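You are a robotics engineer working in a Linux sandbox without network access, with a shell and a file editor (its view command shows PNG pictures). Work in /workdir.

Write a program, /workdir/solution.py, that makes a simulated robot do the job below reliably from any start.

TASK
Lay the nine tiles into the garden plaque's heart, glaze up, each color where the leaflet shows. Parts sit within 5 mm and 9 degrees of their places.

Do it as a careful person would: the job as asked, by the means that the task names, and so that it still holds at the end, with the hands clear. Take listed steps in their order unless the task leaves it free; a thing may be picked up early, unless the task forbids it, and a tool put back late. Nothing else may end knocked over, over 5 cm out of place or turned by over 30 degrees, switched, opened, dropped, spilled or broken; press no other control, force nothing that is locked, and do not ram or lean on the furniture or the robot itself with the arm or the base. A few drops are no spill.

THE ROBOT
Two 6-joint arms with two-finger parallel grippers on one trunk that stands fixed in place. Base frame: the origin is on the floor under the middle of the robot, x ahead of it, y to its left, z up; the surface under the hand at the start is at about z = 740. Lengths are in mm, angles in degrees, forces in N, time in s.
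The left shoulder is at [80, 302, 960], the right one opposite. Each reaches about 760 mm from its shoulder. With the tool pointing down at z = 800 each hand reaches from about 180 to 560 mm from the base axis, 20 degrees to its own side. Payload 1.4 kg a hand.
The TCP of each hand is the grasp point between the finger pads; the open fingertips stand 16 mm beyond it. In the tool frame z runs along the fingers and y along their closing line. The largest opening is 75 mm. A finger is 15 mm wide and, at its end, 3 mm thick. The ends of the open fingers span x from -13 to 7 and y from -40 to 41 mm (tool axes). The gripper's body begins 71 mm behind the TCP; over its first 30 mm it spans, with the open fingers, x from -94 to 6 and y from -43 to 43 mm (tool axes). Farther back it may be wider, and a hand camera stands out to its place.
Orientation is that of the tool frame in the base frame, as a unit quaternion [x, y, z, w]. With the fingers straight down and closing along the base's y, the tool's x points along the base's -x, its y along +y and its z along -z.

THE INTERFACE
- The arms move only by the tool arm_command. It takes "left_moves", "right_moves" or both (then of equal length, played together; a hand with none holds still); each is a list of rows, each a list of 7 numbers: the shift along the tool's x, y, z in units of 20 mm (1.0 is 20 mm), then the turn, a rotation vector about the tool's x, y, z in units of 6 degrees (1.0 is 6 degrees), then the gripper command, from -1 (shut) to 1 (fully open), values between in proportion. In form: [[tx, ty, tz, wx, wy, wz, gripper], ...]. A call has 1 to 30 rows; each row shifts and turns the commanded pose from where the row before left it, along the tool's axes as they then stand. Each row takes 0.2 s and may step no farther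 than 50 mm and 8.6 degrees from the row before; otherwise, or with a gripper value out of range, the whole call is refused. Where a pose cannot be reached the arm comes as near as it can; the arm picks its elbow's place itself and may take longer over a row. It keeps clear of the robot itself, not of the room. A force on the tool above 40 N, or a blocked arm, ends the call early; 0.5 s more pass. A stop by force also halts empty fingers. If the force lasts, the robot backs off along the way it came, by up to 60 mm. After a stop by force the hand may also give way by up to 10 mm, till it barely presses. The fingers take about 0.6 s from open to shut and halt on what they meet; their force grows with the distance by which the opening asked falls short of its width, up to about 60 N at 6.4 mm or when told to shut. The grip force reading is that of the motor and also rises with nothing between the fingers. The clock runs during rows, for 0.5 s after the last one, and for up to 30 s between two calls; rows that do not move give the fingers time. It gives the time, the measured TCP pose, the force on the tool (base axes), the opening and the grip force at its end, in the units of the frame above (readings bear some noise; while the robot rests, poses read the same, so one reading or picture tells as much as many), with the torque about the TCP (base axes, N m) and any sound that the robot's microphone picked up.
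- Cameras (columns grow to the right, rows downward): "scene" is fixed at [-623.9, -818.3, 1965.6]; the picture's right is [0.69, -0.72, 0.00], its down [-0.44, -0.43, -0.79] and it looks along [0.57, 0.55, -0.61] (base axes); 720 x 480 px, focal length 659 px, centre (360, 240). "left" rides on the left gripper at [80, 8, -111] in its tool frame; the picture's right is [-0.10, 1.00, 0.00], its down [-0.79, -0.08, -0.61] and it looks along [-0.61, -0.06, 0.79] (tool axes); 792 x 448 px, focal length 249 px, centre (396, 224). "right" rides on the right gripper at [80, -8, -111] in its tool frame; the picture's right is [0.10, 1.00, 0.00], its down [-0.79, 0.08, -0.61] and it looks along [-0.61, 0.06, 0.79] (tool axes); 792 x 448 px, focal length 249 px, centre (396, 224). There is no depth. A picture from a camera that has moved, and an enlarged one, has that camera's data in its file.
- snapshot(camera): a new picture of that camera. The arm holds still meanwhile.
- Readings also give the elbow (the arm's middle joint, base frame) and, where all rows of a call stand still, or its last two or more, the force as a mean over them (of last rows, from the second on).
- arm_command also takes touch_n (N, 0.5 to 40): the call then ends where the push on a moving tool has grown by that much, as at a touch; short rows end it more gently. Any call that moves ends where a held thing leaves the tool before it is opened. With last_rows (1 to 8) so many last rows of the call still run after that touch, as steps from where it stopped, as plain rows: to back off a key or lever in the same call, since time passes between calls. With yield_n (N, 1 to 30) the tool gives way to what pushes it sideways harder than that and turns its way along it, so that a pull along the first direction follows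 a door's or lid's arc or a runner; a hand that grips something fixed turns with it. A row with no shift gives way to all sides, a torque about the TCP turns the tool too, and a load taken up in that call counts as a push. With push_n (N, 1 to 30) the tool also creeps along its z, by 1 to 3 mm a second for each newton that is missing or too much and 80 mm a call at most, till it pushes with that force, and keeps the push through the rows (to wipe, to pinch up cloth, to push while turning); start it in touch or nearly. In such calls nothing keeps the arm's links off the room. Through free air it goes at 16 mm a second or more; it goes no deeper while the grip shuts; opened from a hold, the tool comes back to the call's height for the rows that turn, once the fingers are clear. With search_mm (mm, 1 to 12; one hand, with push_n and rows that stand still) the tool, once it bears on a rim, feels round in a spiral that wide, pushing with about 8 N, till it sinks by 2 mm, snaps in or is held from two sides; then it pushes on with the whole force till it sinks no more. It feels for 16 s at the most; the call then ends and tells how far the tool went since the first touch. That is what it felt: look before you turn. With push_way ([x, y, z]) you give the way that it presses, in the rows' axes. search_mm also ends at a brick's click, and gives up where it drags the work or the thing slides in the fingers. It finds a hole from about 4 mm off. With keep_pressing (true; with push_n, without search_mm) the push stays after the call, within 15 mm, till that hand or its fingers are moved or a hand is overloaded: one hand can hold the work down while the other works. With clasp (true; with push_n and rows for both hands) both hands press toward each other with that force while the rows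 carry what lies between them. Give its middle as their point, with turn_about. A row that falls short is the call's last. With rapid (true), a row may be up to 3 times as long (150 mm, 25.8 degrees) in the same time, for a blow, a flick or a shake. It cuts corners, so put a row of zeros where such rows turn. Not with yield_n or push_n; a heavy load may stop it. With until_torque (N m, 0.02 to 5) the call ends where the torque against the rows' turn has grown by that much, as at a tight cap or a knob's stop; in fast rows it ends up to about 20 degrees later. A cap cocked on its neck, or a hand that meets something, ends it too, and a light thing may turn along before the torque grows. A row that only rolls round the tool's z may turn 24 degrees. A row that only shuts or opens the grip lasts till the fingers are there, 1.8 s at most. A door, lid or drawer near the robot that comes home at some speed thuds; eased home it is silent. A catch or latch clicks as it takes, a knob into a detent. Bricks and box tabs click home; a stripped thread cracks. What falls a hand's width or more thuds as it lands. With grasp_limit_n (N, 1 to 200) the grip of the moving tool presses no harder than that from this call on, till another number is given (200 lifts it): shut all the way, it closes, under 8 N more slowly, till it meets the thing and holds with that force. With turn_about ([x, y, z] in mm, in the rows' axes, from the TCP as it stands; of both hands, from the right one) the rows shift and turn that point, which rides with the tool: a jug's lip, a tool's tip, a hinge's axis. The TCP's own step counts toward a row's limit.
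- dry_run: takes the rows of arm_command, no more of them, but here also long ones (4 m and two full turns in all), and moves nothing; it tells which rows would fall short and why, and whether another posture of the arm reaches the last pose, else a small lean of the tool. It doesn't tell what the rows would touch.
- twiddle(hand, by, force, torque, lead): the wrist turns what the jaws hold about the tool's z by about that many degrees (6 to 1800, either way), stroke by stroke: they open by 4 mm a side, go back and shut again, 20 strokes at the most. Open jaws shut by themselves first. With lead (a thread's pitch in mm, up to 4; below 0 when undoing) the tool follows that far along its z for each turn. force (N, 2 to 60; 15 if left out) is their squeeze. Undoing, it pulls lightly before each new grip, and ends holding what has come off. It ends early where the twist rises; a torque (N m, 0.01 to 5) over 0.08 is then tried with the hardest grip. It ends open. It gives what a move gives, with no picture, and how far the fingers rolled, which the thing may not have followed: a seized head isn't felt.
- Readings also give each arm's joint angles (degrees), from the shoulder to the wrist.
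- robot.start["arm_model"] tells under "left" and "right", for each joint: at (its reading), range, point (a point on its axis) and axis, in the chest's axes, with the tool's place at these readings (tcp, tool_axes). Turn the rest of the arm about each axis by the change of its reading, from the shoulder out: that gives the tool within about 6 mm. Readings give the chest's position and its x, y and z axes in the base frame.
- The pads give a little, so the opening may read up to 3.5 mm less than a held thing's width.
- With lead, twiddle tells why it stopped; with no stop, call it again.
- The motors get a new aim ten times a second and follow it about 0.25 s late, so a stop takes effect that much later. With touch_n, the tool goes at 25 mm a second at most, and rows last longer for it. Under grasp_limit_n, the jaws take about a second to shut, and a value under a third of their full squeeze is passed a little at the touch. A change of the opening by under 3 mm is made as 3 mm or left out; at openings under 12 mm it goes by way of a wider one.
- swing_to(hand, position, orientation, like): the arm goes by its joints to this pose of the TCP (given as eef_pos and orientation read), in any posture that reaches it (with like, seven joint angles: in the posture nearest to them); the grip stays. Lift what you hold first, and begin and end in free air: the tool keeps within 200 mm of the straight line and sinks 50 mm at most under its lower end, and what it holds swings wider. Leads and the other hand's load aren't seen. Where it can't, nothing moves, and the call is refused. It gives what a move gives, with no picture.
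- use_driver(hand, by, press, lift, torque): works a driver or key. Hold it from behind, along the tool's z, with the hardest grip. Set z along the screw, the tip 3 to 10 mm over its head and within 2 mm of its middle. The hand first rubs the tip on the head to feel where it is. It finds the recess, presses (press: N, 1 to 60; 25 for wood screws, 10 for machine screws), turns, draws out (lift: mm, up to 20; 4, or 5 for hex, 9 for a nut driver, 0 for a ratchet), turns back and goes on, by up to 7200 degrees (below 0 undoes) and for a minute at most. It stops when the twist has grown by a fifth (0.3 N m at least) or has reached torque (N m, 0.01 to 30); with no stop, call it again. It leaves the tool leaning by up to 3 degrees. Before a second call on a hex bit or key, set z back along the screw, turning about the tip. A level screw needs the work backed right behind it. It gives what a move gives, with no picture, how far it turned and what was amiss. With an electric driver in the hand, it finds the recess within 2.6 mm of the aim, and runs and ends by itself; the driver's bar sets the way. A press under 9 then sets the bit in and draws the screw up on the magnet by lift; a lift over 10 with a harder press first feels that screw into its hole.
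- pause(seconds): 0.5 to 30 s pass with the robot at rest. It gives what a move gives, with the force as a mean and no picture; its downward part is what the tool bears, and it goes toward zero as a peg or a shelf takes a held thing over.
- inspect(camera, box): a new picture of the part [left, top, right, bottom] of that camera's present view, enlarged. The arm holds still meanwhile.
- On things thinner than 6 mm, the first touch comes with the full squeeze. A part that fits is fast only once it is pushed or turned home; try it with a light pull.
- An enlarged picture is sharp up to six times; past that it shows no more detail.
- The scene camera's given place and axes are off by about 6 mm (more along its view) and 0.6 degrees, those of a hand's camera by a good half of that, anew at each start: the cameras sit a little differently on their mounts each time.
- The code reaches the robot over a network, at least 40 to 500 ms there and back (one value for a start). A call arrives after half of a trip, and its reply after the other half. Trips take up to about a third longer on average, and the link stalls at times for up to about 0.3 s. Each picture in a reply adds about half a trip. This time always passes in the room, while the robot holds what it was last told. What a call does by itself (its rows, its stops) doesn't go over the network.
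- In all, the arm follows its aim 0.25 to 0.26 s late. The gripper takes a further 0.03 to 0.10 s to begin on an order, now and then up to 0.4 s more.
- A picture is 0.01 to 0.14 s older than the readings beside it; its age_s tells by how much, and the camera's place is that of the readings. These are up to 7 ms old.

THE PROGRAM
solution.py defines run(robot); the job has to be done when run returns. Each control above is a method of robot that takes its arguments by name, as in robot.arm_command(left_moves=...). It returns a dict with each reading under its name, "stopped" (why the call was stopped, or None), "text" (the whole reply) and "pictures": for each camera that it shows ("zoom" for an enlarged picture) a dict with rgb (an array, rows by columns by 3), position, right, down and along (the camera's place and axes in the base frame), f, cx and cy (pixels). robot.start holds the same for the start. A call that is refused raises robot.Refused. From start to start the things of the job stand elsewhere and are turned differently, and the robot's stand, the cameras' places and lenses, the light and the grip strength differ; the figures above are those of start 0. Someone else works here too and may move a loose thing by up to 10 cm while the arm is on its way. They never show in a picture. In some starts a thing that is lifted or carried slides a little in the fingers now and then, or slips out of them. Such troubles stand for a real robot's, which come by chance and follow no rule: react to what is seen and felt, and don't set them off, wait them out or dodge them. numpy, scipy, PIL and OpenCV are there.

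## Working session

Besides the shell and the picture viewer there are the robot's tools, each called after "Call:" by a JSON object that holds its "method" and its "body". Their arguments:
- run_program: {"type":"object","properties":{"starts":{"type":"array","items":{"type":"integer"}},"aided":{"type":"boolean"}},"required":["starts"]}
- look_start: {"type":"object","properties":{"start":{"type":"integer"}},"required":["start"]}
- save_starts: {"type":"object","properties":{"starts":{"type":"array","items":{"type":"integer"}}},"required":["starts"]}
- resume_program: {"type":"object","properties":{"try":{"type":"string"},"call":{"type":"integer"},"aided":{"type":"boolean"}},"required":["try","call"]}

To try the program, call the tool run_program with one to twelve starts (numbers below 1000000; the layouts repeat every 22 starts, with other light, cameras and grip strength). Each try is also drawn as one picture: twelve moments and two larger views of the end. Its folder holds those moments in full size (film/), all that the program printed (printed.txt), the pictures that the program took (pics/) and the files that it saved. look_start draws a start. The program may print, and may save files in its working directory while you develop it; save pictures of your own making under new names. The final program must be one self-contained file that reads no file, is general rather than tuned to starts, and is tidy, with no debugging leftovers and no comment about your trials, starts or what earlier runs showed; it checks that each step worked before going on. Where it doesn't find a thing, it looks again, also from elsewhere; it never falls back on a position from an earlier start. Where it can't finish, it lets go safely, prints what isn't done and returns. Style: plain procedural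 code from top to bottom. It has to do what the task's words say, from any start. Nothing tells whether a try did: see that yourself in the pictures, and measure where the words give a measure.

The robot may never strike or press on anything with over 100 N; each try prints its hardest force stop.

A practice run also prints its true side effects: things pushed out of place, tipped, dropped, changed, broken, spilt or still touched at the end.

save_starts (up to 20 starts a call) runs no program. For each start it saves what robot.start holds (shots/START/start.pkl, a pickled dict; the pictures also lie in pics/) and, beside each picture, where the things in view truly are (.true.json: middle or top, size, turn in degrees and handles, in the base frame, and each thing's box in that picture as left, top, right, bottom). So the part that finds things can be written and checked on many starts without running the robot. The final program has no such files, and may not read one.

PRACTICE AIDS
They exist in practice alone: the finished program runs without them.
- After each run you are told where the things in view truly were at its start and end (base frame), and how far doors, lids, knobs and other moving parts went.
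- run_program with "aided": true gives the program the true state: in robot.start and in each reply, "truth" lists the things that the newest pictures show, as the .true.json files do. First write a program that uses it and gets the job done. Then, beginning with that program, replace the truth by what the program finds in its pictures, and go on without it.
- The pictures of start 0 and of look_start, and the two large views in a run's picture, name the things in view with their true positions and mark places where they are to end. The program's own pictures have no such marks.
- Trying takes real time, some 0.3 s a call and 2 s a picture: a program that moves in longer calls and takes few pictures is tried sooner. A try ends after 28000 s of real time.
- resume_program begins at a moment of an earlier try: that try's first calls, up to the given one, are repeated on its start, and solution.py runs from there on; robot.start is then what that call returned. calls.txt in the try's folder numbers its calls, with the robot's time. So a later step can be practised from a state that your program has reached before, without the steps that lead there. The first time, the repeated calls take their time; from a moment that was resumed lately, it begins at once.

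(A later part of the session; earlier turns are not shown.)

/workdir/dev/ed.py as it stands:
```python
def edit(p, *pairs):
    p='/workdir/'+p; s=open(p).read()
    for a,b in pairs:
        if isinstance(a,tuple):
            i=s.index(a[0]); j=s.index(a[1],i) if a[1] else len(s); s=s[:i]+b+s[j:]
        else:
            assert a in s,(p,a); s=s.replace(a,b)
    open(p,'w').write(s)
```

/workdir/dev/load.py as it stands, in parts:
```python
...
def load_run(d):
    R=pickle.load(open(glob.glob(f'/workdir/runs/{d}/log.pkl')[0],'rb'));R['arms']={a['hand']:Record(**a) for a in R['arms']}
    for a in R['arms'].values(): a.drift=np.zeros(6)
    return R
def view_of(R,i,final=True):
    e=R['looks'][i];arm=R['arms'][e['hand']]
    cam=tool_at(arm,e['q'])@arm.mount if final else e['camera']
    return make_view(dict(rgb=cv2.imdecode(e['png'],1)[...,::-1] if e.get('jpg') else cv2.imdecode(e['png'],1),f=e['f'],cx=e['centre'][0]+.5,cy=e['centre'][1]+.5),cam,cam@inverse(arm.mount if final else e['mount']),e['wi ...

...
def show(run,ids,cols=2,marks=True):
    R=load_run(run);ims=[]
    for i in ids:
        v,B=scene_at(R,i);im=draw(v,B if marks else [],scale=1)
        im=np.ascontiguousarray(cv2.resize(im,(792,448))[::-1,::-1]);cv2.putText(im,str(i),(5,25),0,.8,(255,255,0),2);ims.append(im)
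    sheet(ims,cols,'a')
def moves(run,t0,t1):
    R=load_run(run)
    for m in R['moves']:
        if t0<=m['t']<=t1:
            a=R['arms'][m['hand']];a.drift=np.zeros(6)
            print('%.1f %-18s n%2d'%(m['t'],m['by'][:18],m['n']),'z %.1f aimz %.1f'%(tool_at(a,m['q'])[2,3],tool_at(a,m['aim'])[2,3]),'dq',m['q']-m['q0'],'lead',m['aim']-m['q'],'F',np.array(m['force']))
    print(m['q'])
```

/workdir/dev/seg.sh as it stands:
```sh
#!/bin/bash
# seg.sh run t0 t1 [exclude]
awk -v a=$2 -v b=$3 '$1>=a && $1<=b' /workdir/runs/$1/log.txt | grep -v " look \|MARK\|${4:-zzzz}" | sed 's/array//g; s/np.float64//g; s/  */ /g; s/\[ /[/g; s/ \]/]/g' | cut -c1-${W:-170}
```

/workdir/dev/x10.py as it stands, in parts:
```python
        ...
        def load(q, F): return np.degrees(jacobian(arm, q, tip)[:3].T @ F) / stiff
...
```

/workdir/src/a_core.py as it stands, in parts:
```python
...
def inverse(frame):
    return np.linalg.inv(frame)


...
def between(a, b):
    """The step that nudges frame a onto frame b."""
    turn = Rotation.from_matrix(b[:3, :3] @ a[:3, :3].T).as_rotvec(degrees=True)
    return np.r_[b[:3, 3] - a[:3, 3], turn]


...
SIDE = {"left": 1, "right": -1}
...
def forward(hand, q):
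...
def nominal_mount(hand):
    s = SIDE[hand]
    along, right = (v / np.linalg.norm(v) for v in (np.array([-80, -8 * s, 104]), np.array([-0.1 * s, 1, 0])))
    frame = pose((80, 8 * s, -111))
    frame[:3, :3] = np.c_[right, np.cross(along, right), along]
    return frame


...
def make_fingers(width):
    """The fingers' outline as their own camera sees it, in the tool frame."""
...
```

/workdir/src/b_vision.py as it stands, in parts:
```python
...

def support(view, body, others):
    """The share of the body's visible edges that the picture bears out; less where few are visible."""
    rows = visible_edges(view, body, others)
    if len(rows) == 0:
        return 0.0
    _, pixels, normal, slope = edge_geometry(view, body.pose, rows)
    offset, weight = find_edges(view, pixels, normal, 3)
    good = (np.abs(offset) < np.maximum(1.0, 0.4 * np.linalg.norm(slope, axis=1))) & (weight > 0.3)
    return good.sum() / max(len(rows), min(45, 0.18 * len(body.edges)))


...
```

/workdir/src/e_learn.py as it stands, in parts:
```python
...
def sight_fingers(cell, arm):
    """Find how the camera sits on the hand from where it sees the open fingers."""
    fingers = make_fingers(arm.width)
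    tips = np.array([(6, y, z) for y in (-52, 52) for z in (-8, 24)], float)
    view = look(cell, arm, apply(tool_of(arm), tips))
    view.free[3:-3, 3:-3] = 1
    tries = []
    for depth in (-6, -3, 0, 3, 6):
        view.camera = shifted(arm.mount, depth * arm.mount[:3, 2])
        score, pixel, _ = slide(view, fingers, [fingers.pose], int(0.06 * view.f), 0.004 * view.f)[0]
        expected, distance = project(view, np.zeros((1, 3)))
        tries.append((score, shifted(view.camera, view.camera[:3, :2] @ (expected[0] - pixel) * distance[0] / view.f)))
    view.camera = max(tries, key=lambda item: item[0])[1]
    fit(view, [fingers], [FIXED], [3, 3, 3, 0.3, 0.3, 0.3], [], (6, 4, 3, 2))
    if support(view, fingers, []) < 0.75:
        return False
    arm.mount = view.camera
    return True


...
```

View /workdir/tmp/a.png

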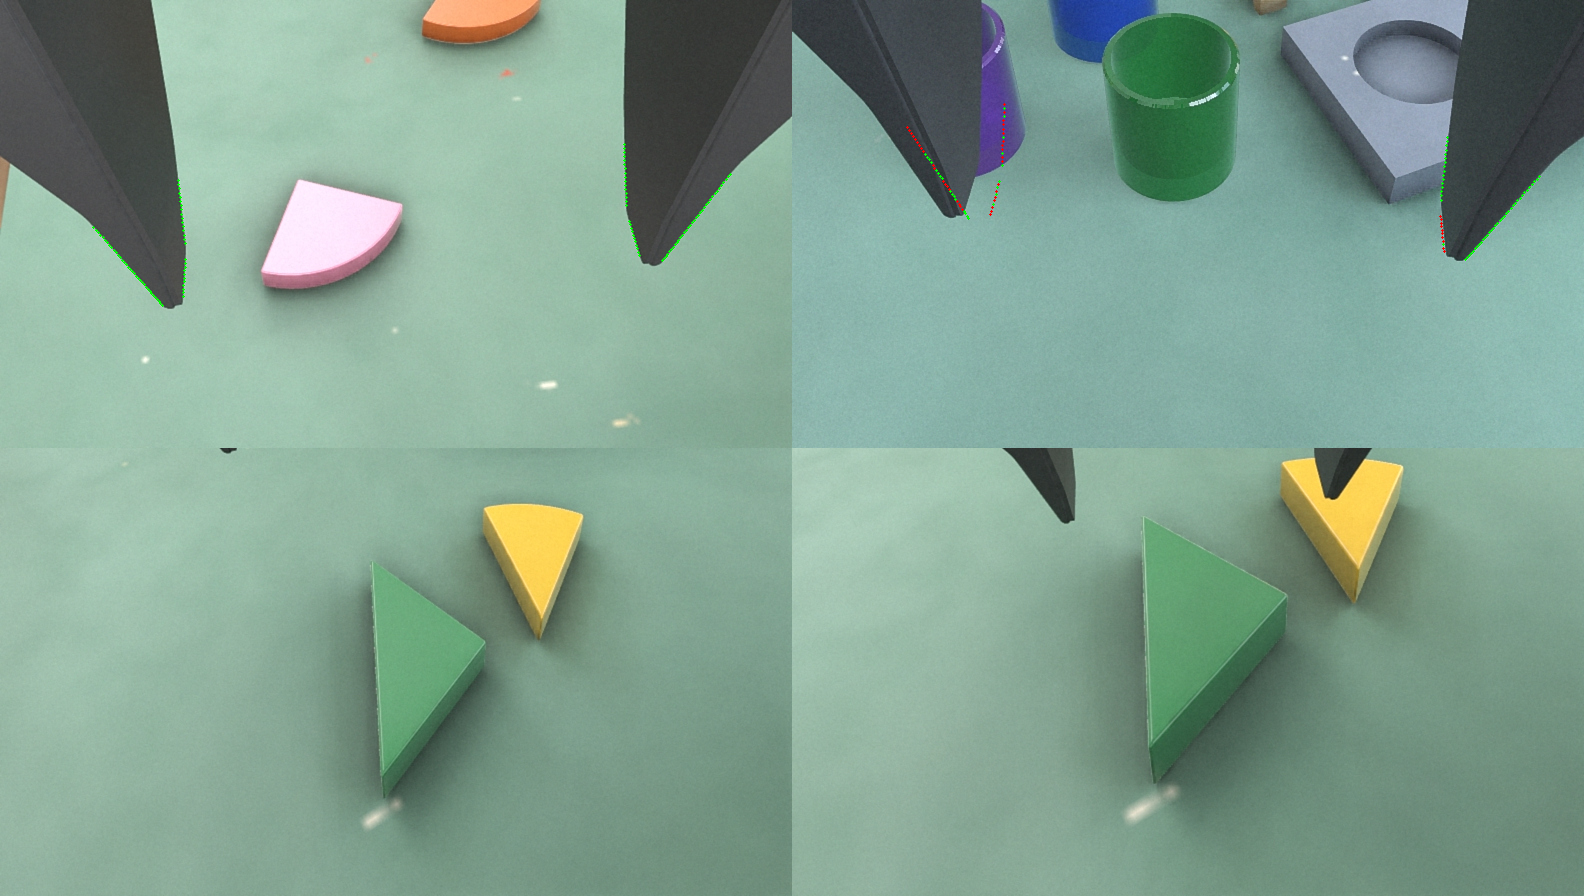

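```bash
cd /workdir/dev; python3 - <<'E'
from ed import edit
edit('src/b_vision.py',("def support(view, body, others):","def support(view, body, others, clear=0.3):"),("& (weight > 0.3)","& (weight > clear)"))
edit('src/e_learn.py',
 ("for depth in (-6, -3, 0, 3, 6):","for depth in range(-18, 19, 2):"),
 ("int(0.06 * view.f)","int(0.1 * view.f)"),
 ("if support(view, fingers, []) < 0.75:","if support(view, fingers, [], clear=0.65) < 0.88:"))
E
cat > t34.py <<'E'
exec(open('load.py').read())
class Cell: pass
for d in sorted(glob.glob('/workdir/runs/02[0-9]_start*')):
    run=d.split('/')[-1]
    if run[:3] in sys.argv[1:]:
        R=load_run(run)
        for i,e in enumerate(R['looks'][:14]):
            if e['f']>260:
                arm=R['arms'][e['hand']];old=arm.mount;arm.mount=arm.stated_mount;arm.width=e['width']
                v=view_of(R,i,False)
                look=lambda *a: v
                t0=time.time();ok=sight_fingers(None,arm);F=make_fingers(arm.width)
                print(run,i,e['hand'],ok,'%.2f'%support(v,F,[],.65),between(arm.stated_mount,v.camera),'was',between(old,v.camera)[:3],'%.1fs'%(time.time()-t0))
E
python3 t34.py 021 025
```

```text
021_start0 0 left True 0.99 [ 0.29  2.84 -1.38  0.06 -0.19 -0.08] was [-0.    0.01  0.01] 1.5s
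021_start0 11 right True 1.00 [ 3.41 -0.57 -5.34  0.    0.03  0.13] was [0.01 0.   0.  ] 1.2s
021_start1 0 left True 1.00 [ 1.61  0.87 -0.37  0.04 -0.12  0.09] was [-0.03 -0.01 -0.03] 1.0s
021_start1 11 right True 1.00 [ 0.27  0.8   5.9   0.32 -0.22 -0.2 ] was [0.02 0.   0.02] 0.9s
021_start10 0 left True 1.00 [-0.54  3.43  1.3   0.03 -0.06 -0.04] was [ 0. -0.  0.] 1.2s
021_start10 11 right True 1.00 [-5.59  2.19  2.8   0.16 -0.18 -0.2 ] was [ 0.  0. -0.] 1.2s
021_start12 0 left True 1.00 [ 6.89  1.89 -2.22 -0.3  -0.07  0.21] was [ 0. -0. -0.] 1.2s
021_start12 11 right True 1.00 [-2.89 -3.87 -0.79 -0.05  0.05 -0.14] was [ 0.  0. -0.] 1.2s
021_start19 0 left True 1.00 [ 1.04 -3.96 -1.1  -0.21  0.09  0.25] was [-0. -0. -0.] 1.1s
021_start19 11 right True 1.00 [ 1.2   0.92  4.23 -0.24 -0.05  0.2 ] was [-0.01  0.   -0.01] 1.0s
021_start3 0 left True 1.00 [ 1.04  1.74 -1.81  0.25 -0.01 -0.16] was [0.01 0.   0.01] 0.9s
021_start3 11 right True 1.00 [-2.61 -0.43  5.59  0.19 -0.1  -0.09] was [ 0. -0.  0.] 1.1s
025_start0 0 left True 0.99 [ 0.29  2.84 -1.38  0.06 -0.19 -0.08] was [-0.    0.01  0.01] 1.0s
025_start0 11 right True 1.00 [ 3.41 -0.58 -5.35 -0.    0.03  0.13] was [ 0.   -0.01 -0.01] 1.2s
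025_start10 0 left True 1.00 [-0.54  3.43  1.3   0.03 -0.06 -0.04] was [ 0. -0. -0.] 1.2s
025_start10 11 right True 1.00 [-5.59  2.19  2.8   0.16 -0.18 -0.2 ] was [-0. -0.  0.] 1.1s
025_start12 0 left True 1.00 [ 6.89  1.89 -2.22 -0.3  -0.07  0.21] was [ 0. -0. -0.] 1.0s
025_start12 11 right True 1.00 [-2.88 -3.88 -0.78 -0.05  0.04 -0.15] was [ 0. -0.  0.] 1.0s
025_start19 0 left True 1.00 [ 1.04 -3.96 -1.1  -0.21  0.09  0.25] was [-0. -0. -0.] 1.3s
025_start19 11 right True 1.00 [ 1.2   0.92  4.23 -0.24 -0.05  0.2 ] was [-0.01  0.   -0.01] 0.9s
025_start3 0 left True 1.00 [ 1.04  1.74 -1.81  0.25 -0.01 -0.16] was [0.01 0.   0.01] 1.2s
025_start3 11 right True 1.00 [-2.61 -0.42  5.59  0.19 -0.1  -0.09] was [0. 0. 0.] 1.2s
025_start5 0 left True 1.00 [-6.57  1.17  1.14 -0.18 -0.19  0.08] was [-0.02  0.   -0.02] 1.4s
025_start5 11 right True 1.00 [-3.57  4.05 11.77  0.03 -0.22 -0.01] was [-3.5  -1.59  7.4 ] 0.9s
```

```bash
cd /workdir; W=125 dev/seg.sh 025_start0 395 562 "plaque\|locate" | grep -v "held" | head -40; echo;  W=125 dev/seg.sh 025_start19 760 945 "plaque\|locate" | grep -v "held" | head -40
```

```text
 404.5 down [1.36 -0.43 1.09 0.13 -0.18 -0.07] lead [0.11 0.86 0.01 -0.41 -0.31 0.02]
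 406.8 at rest [-0.16 -1.17 0.5 0.1 0.07 -0.08] lead [-0.02 -0. -0.06 -0.01 -0.3 -0.08]
 408.7 closed 51.0 52.0 41.1 [-0.54 -1. 0.35 0.16 0.13 -0.14]
 415.1 entry [4.08 2.62] seat [0.74 -0.75] wall 2.2 tiles 0.9
 421.8 down [-1.14 -1.75 -3.04 -0.2 0.47 0.04] lead [0.09 0.82 -0.49 -0.79 -0.03 -0.23]
 423.2 miss [-5.95 -1.58 0.46 4.02 -3.73 0.28] lead [0.04 -0.62 0.04 -0.82 -0.02 -0.23] height 10.0
 435.1 miss [-3.47 -4.83 -0.14 1.59 -0.74 0.11] lead [0.03 -0.61 0.57 -1.53 -0.01 -0.26] height 10.0
 445.9 moved blue [-0.3 -1.42 -1.73] place [-0.93 -1.16 -1.25]
 445.9 miss [0.19 -1.84 -0.2 3.29 -2.03 -0.78] lead [-0.05 -0.74 0.77 0.1 0.03 -0.14] height 10.0
 449.0 miss [0.78 -1.25 0.23 1.99 -2.76 -1.02] lead [-0.09 -0.31 0.66 0.33 0.05 -0.04] height 10.0
 462.5 miss [0.75 0.81 2.03 0.67 -2.14 0.22] lead [-0.11 -0.6 0.3 -0.8 -0.09 -0.11] height 10.0
 471.5 miss [-1.16 -0.33 0.27 0.44 -1.75 0.03] lead [-0.04 -0.64 0.43 -0.86 -0.07 -0.14] height 10.0
 478.9 miss [-2.95 -2.04 1.02 0.04 -1.94 -1.16] lead [0.02 -0.6 0.71 -1.72 -0.12 -0.32] height 10.0
 495.2 moved blue [1.19 -0.52 -2.26] place [-0.01 -2.09 -3.95]
 495.2 entry [3.14 0.81] seat [-0.1 -0.3] wall 2.2 tiles 1.1
 503.1 down [-0.23 -0.39 -0.46 1.58 1.9 -0.11] lead [0.12 0.89 -0.74 -0.44 0.18 -0.09]
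 504.6 miss [-4.36 0.33 -2.25 1.56 1.99 0.06] lead [0.01 -0.53 -0.04 -0.74 -0.06 -0.21] height 10.0
 516.3 miss [-0.61 -1.9 -0.75 1.88 1.48 -0.15] lead [0.01 -0.74 0.53 -1.28 -0.02 -0.14] height 10.0
 519.0 miss [-0.53 -2.01 -0.65 1.83 1.41 -0.06] lead [-0.01 -0.36 0.53 -0.94 -0.02 -0.19] height 10.0
 527.7 miss [-0.66 -1.82 -0.03 1.78 1.47 0.01] lead [-0.03 -0.67 0.33 -0.99 -0.03 -0.22] height 10.0
 538.2 miss [-0.78 -1.6 -1.23 1.87 1.4 0.06] lead [-0.12 -0.69 0.61 -1.38 -0.05 -0.28] height 10.0
 547.1 miss [-0.99 -0.67 -0.23 1.81 1.36 0.06] lead [-0.17 -0.62 0.24 -0.94 0.04 -0.21] height 10.0
 550.3 miss [-1.02 -0.49 -0.11 1.83 1.35 0.09] lead [-0.17 -0.37 0.29 -0.75 -0.02 -0.28] height 10.0
 561.3 SETBACK the white tile did not come to rest over its place

 772.0 down [0.81 -0.08 1.7 1.06 -0.55 -0.17] lead [0.21 0.64 -0. -0.27 -0.22 0.25]
 777.4 at rest [1.01 -0.33 0.38 1.27 -0.5 0.29] lead [0. -0.05 -0.01 0.14 -0.21 -0.46]
 779.3 closed 50.2 51.6 44.5 [0.96 -0.42 0.46 1.23 -0.42 0.11]
 786.3 entry [3.45 0.34] seat [-0.61 -0.64] wall 2.0 tiles 0.3
 795.2 down [-3.25 -0.79 -3.98 1.19 -0.29 0.04] lead [-0.13 0.95 -0.17 -0.3 -0.16 0.03]
 799.8 miss [-3.65 3.28 1.46 1.37 -1.15 0.36] lead [-0.07 0.27 -1.18 0.57 -0.06 -0.3] height 10.0
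 810.0 miss [0.25 2. 1.23 1.75 -1.58 0.13] lead [0.24 0.06 -1.58 0.78 -0.08 -0.11] height 10.0
 825.0 moved blue [-1.21 -0.86 -0.25] place [-0.25 -1.42 -0.92]
 825.0 moved red [-1.05 0.49 -0.34] place [-1.26 -0.56 1.14]
 825.0 miss [0.64 -1.17 2.49 1.59 -2.29 -0.66] lead [0.13 -0.06 -0.52 -0.01 -0.12 0.11] height 10.0
 837.0 miss [1.4 -1.3 1.56 1.17 -2.9 0.35] lead [-0.02 0.04 -1.29 0.36 -0.09 -0.07] height 10.0
 841.9 miss [1.51 0.05 -0.89 1.21 -2.55 -0.42] lead [-0.15 -0. -0.87 0.18 -0.09 -0.1] height 10.0
 845.4 miss [0.53 1.71 -2.2 1.71 -1.84 0.03] lead [-0.16 -0.2 -0.97 0.2 -0.08 -0.04] height 10.0
 859.6 miss [-0.07 1.39 3.17 1.67 -1.94 0.26] lead [0.09 0. -1.13 0.86 0.01 -0.2] height 10.0
 872.5 moved red [0.19 -0.44 -1.23] place [-0.96 -0.8 -0.87]
 872.5 entry [2.77 0.01] seat [-0.71 -0.71] wall 2.1 tiles 0.9
 879.6 down [-0.39 0.66 0.57 0.9 -0.58 -0.03] lead [-0.2 0.64 -0.21 -0.62 -0.41 -0.02]
 881.2 miss [-2.83 3.48 -0.06 0.37 -0.39 0.4] lead [-0.1 -0.19 -0.51 -0.21 -0.17 -0.13] height 10.0
 890.9 miss [-0.7 1.26 -0.95 0.69 -0.87 -0.07] lead [0.17 0.01 -0.42 -0.43 -0.17 -0.07] height 10.0
 902.2 miss [0.95 0.54 -0.79 0.9 -0.98 0.07] lead [0.2 0.2 -0.69 -0.13 -0.15 -0.12] height 10.0
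 908.7 miss [1.28 0.29 -0.31 0.88 -0.98 0.16] lead [0.17 0.02 -0.76 -0.06 -0.16 -0.19] height 10.0
 919.1 miss [0.88 -0.92 -1.4 0.78 -1.36 -0.12] lead [0.15 0.06 -0.34 -0.22 -0.15 -0.23] height 10.0
 927.2 miss [1.79 0.07 -0.46 0.95 -0.87 -0.52] lead [0.02 0.03 -0.93 0.12 -0.18 -0.03] height 10.0
 932.0 moved blue [-1.01 0.61 -0.59] place [-0.03 -0.81 -1.17]
 932.0 miss [0.57 -1.03 -1.21 0.78 -1.33 0.2] lead [0.02 0.03 -0.66 -0.13 -0.19 -0.01] height 10.0
 942.2 SETBACK the pink tile did not come to rest over its place
```

```bash
cd /workdir; awk '$1>=415 && $1<=552' runs/025_start0/log.txt | grep -E "look" | awk '{print $1,$3,$5}' | paste -sd'|'; cd dev; python3 - <<'E'
exec(open('load.py').read())
R=load_run('025_start0')
ids=[i for i,e in enumerate(R['looks']) if e['t'] and 415<e['t']<552]
pick=[i for i in ids if abs(R['looks'][i]['t']-423.2)<.2]+[i for i in ids if abs(R['looks'][i]['t']-527.7)<.2]
show('025_start0',pick)
moves('025_start0',504,528)
E
```

```text
415.1 68 f=1077|415.1 69 f=302|423.2 70 f=1186|423.2 71 f=276|435.1 72 f=1199|435.1 73 f=279|445.9 74 f=1232|445.9 75 f=289|449.0 76 f=1224|449.0 77 f=288|462.5 78 f=1212|462.5 79 f=286|471.5 80 f=1199|471.5 81 f=283|478.9 82 f=1199|478.9 83 f=284|495.2 84 f=1104|495.2 85 f=337|504.6 86 f=1186|504.6 87 f=281|516.3 88 f=1186|516.3 89 f=277|519.0 90 f=1186|519.0 91 f=277|527.7 92 f=1186|527.7 93 f=277|538.2 94 f=1186|538.2 95 f=279|547.1 96 f=1186|547.1 97 f=279|550.3 98 f=1186|550.3 99 f=279
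504.6 trim/lower_into_pl n 4 z 787.3 aimz 796.2 dq [ 0.04 -0.03 -0.04  0.08  0.19  0.1 ] lead [ 0.06 -0.31 -0.71 -0.43 -0.01 -0.1 ] F [-3.5 -3.8 -0.1]
507.4 trim/lower_into_pl n 4 z 781.2 aimz 790.6 dq [-0.02  0.28  0.56  0.28 -0.15  0.2 ] lead [ 0.23 -0.41 -0.6  -0.51  0.09 -0.21] F [-3.1 -3.  -0.6]
508.9 trim/lower_into_pl n 4 z 784.1 aimz 795.1 dq [ 0.09 -0.26 -0.06  0.13  0.   -0.  ] lead [ 0.32 -0.56 -0.54 -0.69  0.09 -0.09] F [ 5.6  4.6 -2.3]
510.4 trim/lower_into_pl n 4 z 785.0 aimz 795.3 dq [ 0.22 -0.03 -0.02 -0.21  0.09  0.2 ] lead [ 0.21 -0.52 -0.52 -0.58 -0.   -0.17] F [-0.5 -0.5 -1.4]
511.9 trim/lower_into_pl n 4 z 785.2 aimz 794.5 dq [ 0.04 -0.02  0.1  -0.29  0.02 -0.  ] lead [ 0.13 -0.44 -0.62 -0.23 -0.02 -0.25] F [ 3.4  2.1 -1.5]
513.4 trim/lower_into_pl n 4 z 784.4 aimz 793.1 dq [-0.01  0.05 -0.11  0.48  0.   -0.1 ] lead [ 0.07 -0.38 -0.51 -0.6  -0.02 -0.24] F [-4.  -3.7 -0.9]
514.8 trim/lower_into_pl n 4 z 784.7 aimz 794.8 dq [-0.04  0.   -0.09  0.11 -0.02  0.  ] lead [ 0.05 -0.53 -0.42 -0.77 -0.01 -0.25] F [-4.2 -2.9 -1.3]
516.3 trim/lower_into_pl n 4 z 786.0 aimz 794.6 dq [-0.06 -0.01 -0.19  0.01 -0.08 -0.2 ] lead [ 0.08 -0.48 -0.23 -0.84  0.08 -0.05] F [-2.  -1.9 -0.8]
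519.0 trim/lower_into_pl n 4 z 785.9 aimz 789.5 dq [-0.09 -0.25  0.76 -0.42 -0.02  0.02] lead [ 0.02 -0.08 -0.24 -0.51 -0.   -0.11] F [ 0.8  0.7 -1.3]
521.7 trim/lower_into_pl n 4 z 785.3 aimz 788.4 dq [-0.09 -0.29  0.74 -0.05 -0.01 -0.19] lead [-0.01 -0.05 -0.21 -0.54 -0.02 -0.05] F [-0.7 -0.5  0.4]
523.2 trim/lower_into_pl n 4 z 785.4 aimz 792.0 dq [ 0.06 -0.01  0.02 -0.08  0.01  0.2 ] lead [-0.08 -0.33 -0.23 -0.69 -0.03 -0.14] F [ 1.1  0.7 -1.7]
524.7 trim/lower_into_pl n 4 z 785.3 aimz 792.5 dq [-0.07  0.02 -0.   -0.01 -0.01 -0.1 ] lead [-0.06 -0.35 -0.23 -0.86 -0.02 -0.09] F [-0.6 -1.3 -0.4]
526.2 trim/lower_into_pl n 4 z 784.9 aimz 792.7 dq [-0.07  0.06 -0.03 -0.01 -0.01  0.1 ] lead [ 0.01 -0.39 -0.2  -1.03 -0.01 -0.16] F [-7.  -5.2  0.5]
527.7 trim/lower_into_pl n 4 z 785.4 aimz 793.8 dq [ 0.08 -0.07  0.24 -0.58  0.01 -0.1 ] lead [-0.02 -0.4  -0.44 -0.55 -0.02 -0.1 ] F [-0.4 -0.8 -1.4]
[35.97 42.01 83.59 11.19 83.21 -8.2 ]
```

View /workdir/tmp/a.png

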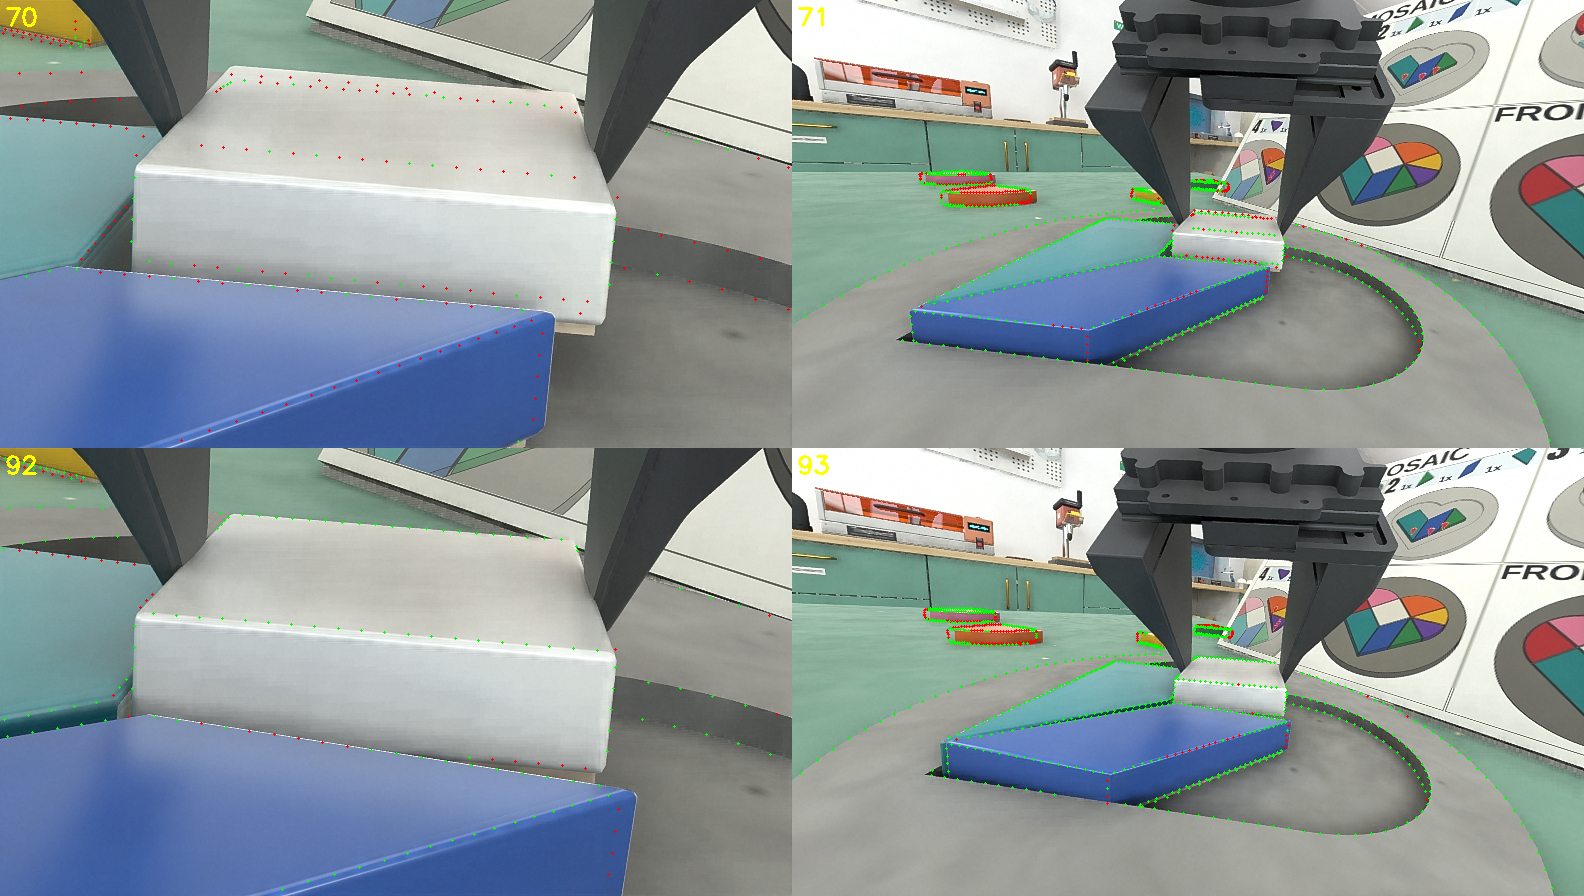

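```bash
cd /workdir/dev; python3 - <<'E'
exec(open('load.py').read())
for run in ('025_start0','025_start19','025_start3','025_start12'):
    R=load_run(run);bycall={m['call']:m for m in R['moves']}
    for hand in SIDE:
        a=R['arms'][hand]
        print(run,hand,'stated-nominal',between(nominal_mount(hand),a.stated_mount))
        D=[];Q=[]
        for e in R['looks']:
            m=bycall.get(e['call']-1)
            if m and m['hand']==hand==e['hand'] and m['by'].startswith('trim'):
                A,B=forward(hand,m['q']),forward(hand,e['q'])
                D.append(between(np.eye(4),inverse(A)@B));Q.append(e['q']-m['q'])
        if D: D=np.array(D);Q=np.array(Q);print('   n',len(D),'tool-frame median',np.median(D,0),'mad',np.median(abs(D-np.median(D,0)),0),'dq',np.median(Q,0))
E
cat /workdir/start0/pics/000_left.json; grep -n "at\b" /workdir/shots/0/*.json 2>/dev/null | head; python3 -c "
import pickle;s=pickle.load(open('/workdir/shots/0/start.pkl','rb'));print(s['arm_model']['right']);print({k:v for k,v in s.items() if 'right' in k})"
```

```text
025_start0 left stated-nominal [ 0.35 -0.5  -0.37 -0.06  0.01 -0.1 ]
   n 35 tool-frame median [-0.34 -0.06  0.18  0.09  0.01 -0.01] mad [0.19 0.14 0.21 0.04 0.02 0.03] dq [ 0.03  0.18 -0.39  0.24 -0.03  0.01]
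025_start0 right stated-nominal [ 1.1   0.86 -0.96 -0.07  0.01  0.13]
   n 14 tool-frame median [-1.68  0.19  0.2   0.02 -0.06  0.06] mad [0.11 0.08 0.08 0.01 0.02 0.02] dq [ 0.03  0.28 -0.73  0.39  0.02  0.09]
025_start19 left stated-nominal [ 0.3   0.39 -0.25 -0.07  0.03 -0.14]
025_start19 right stated-nominal [ 0.01 -1.01 -1.16 -0.09  0.01  0.11]
   n 57 tool-frame median [-0.21  0.48  0.23  0.01  0.01  0.01] mad [0.56 0.16 0.32 0.04 0.07 0.03] dq [-0.06  0.07 -0.11  0.03 -0.06 -0.02]
025_start3 left stated-nominal [-0.05  0.11 -0.6  -0.11 -0.03 -0.07]
025_start3 right stated-nominal [ 1.44 -0.94 -0.89 -0.11 -0.03  0.17]
   n 40 tool-frame median [-1.08  0.23 -0.54  0.07 -0.01  0.02] mad [0.3  0.33 0.19 0.03 0.05 0.04] dq [-0.01 -0.04  0.08  0.03  0.03  0.06]
025_start12 left stated-nominal [-0.12 -0.17 -0.75  0.02 -0.07 -0.13]
   n 13 tool-frame median [ 0.05 -0.07  0.44 -0.01  0.02 -0.01] mad [0.06 0.17 0.1  0.02 0.02 0.03] dq [-0.    0.15 -0.21  0.08 -0.    0.  ]
025_start12 right stated-nominal [ 1.25 -0.5  -1.16  0.03 -0.05  0.1 ]
   n 28 tool-frame median [-0.34  1.34 -0.08 -0.03  0.02  0.01] mad [0.27 0.57 0.22 0.02 0.03 0.04] dq [ 0.12 -0.27  0.43 -0.19  0.01  0.14]
{"position": [237.4, 339.1, 1070.3], "right": [0.1107, 0.9939, -0.0012], "down": [0.7999, -0.0885, 0.5935], "along": [0.5897, -0.0667, -0.8048], "f": 248.9, "cx": 396.0, "cy": 224.0, "age_s": 0.026}{'at': [-17.65, 6.94, 0.0, 102.95, 70.28, 90.85, -17.3], 'range': [[-148.0, 173.0], [-88.0, 118.0], [0.0, 0.0], [2.0, 175.0], [-88.0, 88.0], [2.0, 178.0], [-118.0, 118.0]], 'point': [[60.0, -300.0, -40.9], [79.1, -306.0, 0.0], [79.1, -306.0, 0.0], [109.5, -315.7, 262.1], [348.5, -391.8, 235.1], [385.9, -403.7, 161.0], [348.0, -392.2, 125.8]], 'axis': [[0.0, 0.0, 1.0], [0.3032, 0.9529, 0.0], [0.0, 0.0, 0.0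], [0.3032, 0.9529, 0.0], [0.3032, 0.9529, 0.0], [-0.9529, 0.3032, 0.0029], [-0.0073, -0.0132, -0.9999]], 'slides': [False, False, False, False, False, False, False], 'tcp': [303.0, -393.7, -4.8], 'tool_axes': [[-1.0, 0.0061, 0.0072], [0.006, 0.9999, -0.0132], [-0.0073, -0.0132, -0.9999]]}
{'right_eef_pos': [303.1, -393.7, 955.2], 'right_orientation': [0.003, 1.0, -0.007, -0.003], 'right_ft_force': [-0.6, -0.4, 0.4], 'right_ft_torque': [-0.01, 0.0, 0.02], 'right_gripper_width': 75.0, 'right_grasp_force': 0.1, 'right_joint angles': [-17.7, 6.9, 0.0, 102.9, 70.3, 90.8, -17.3], 'right_elbow': [109.0, -315.9, 1222.0]}
```

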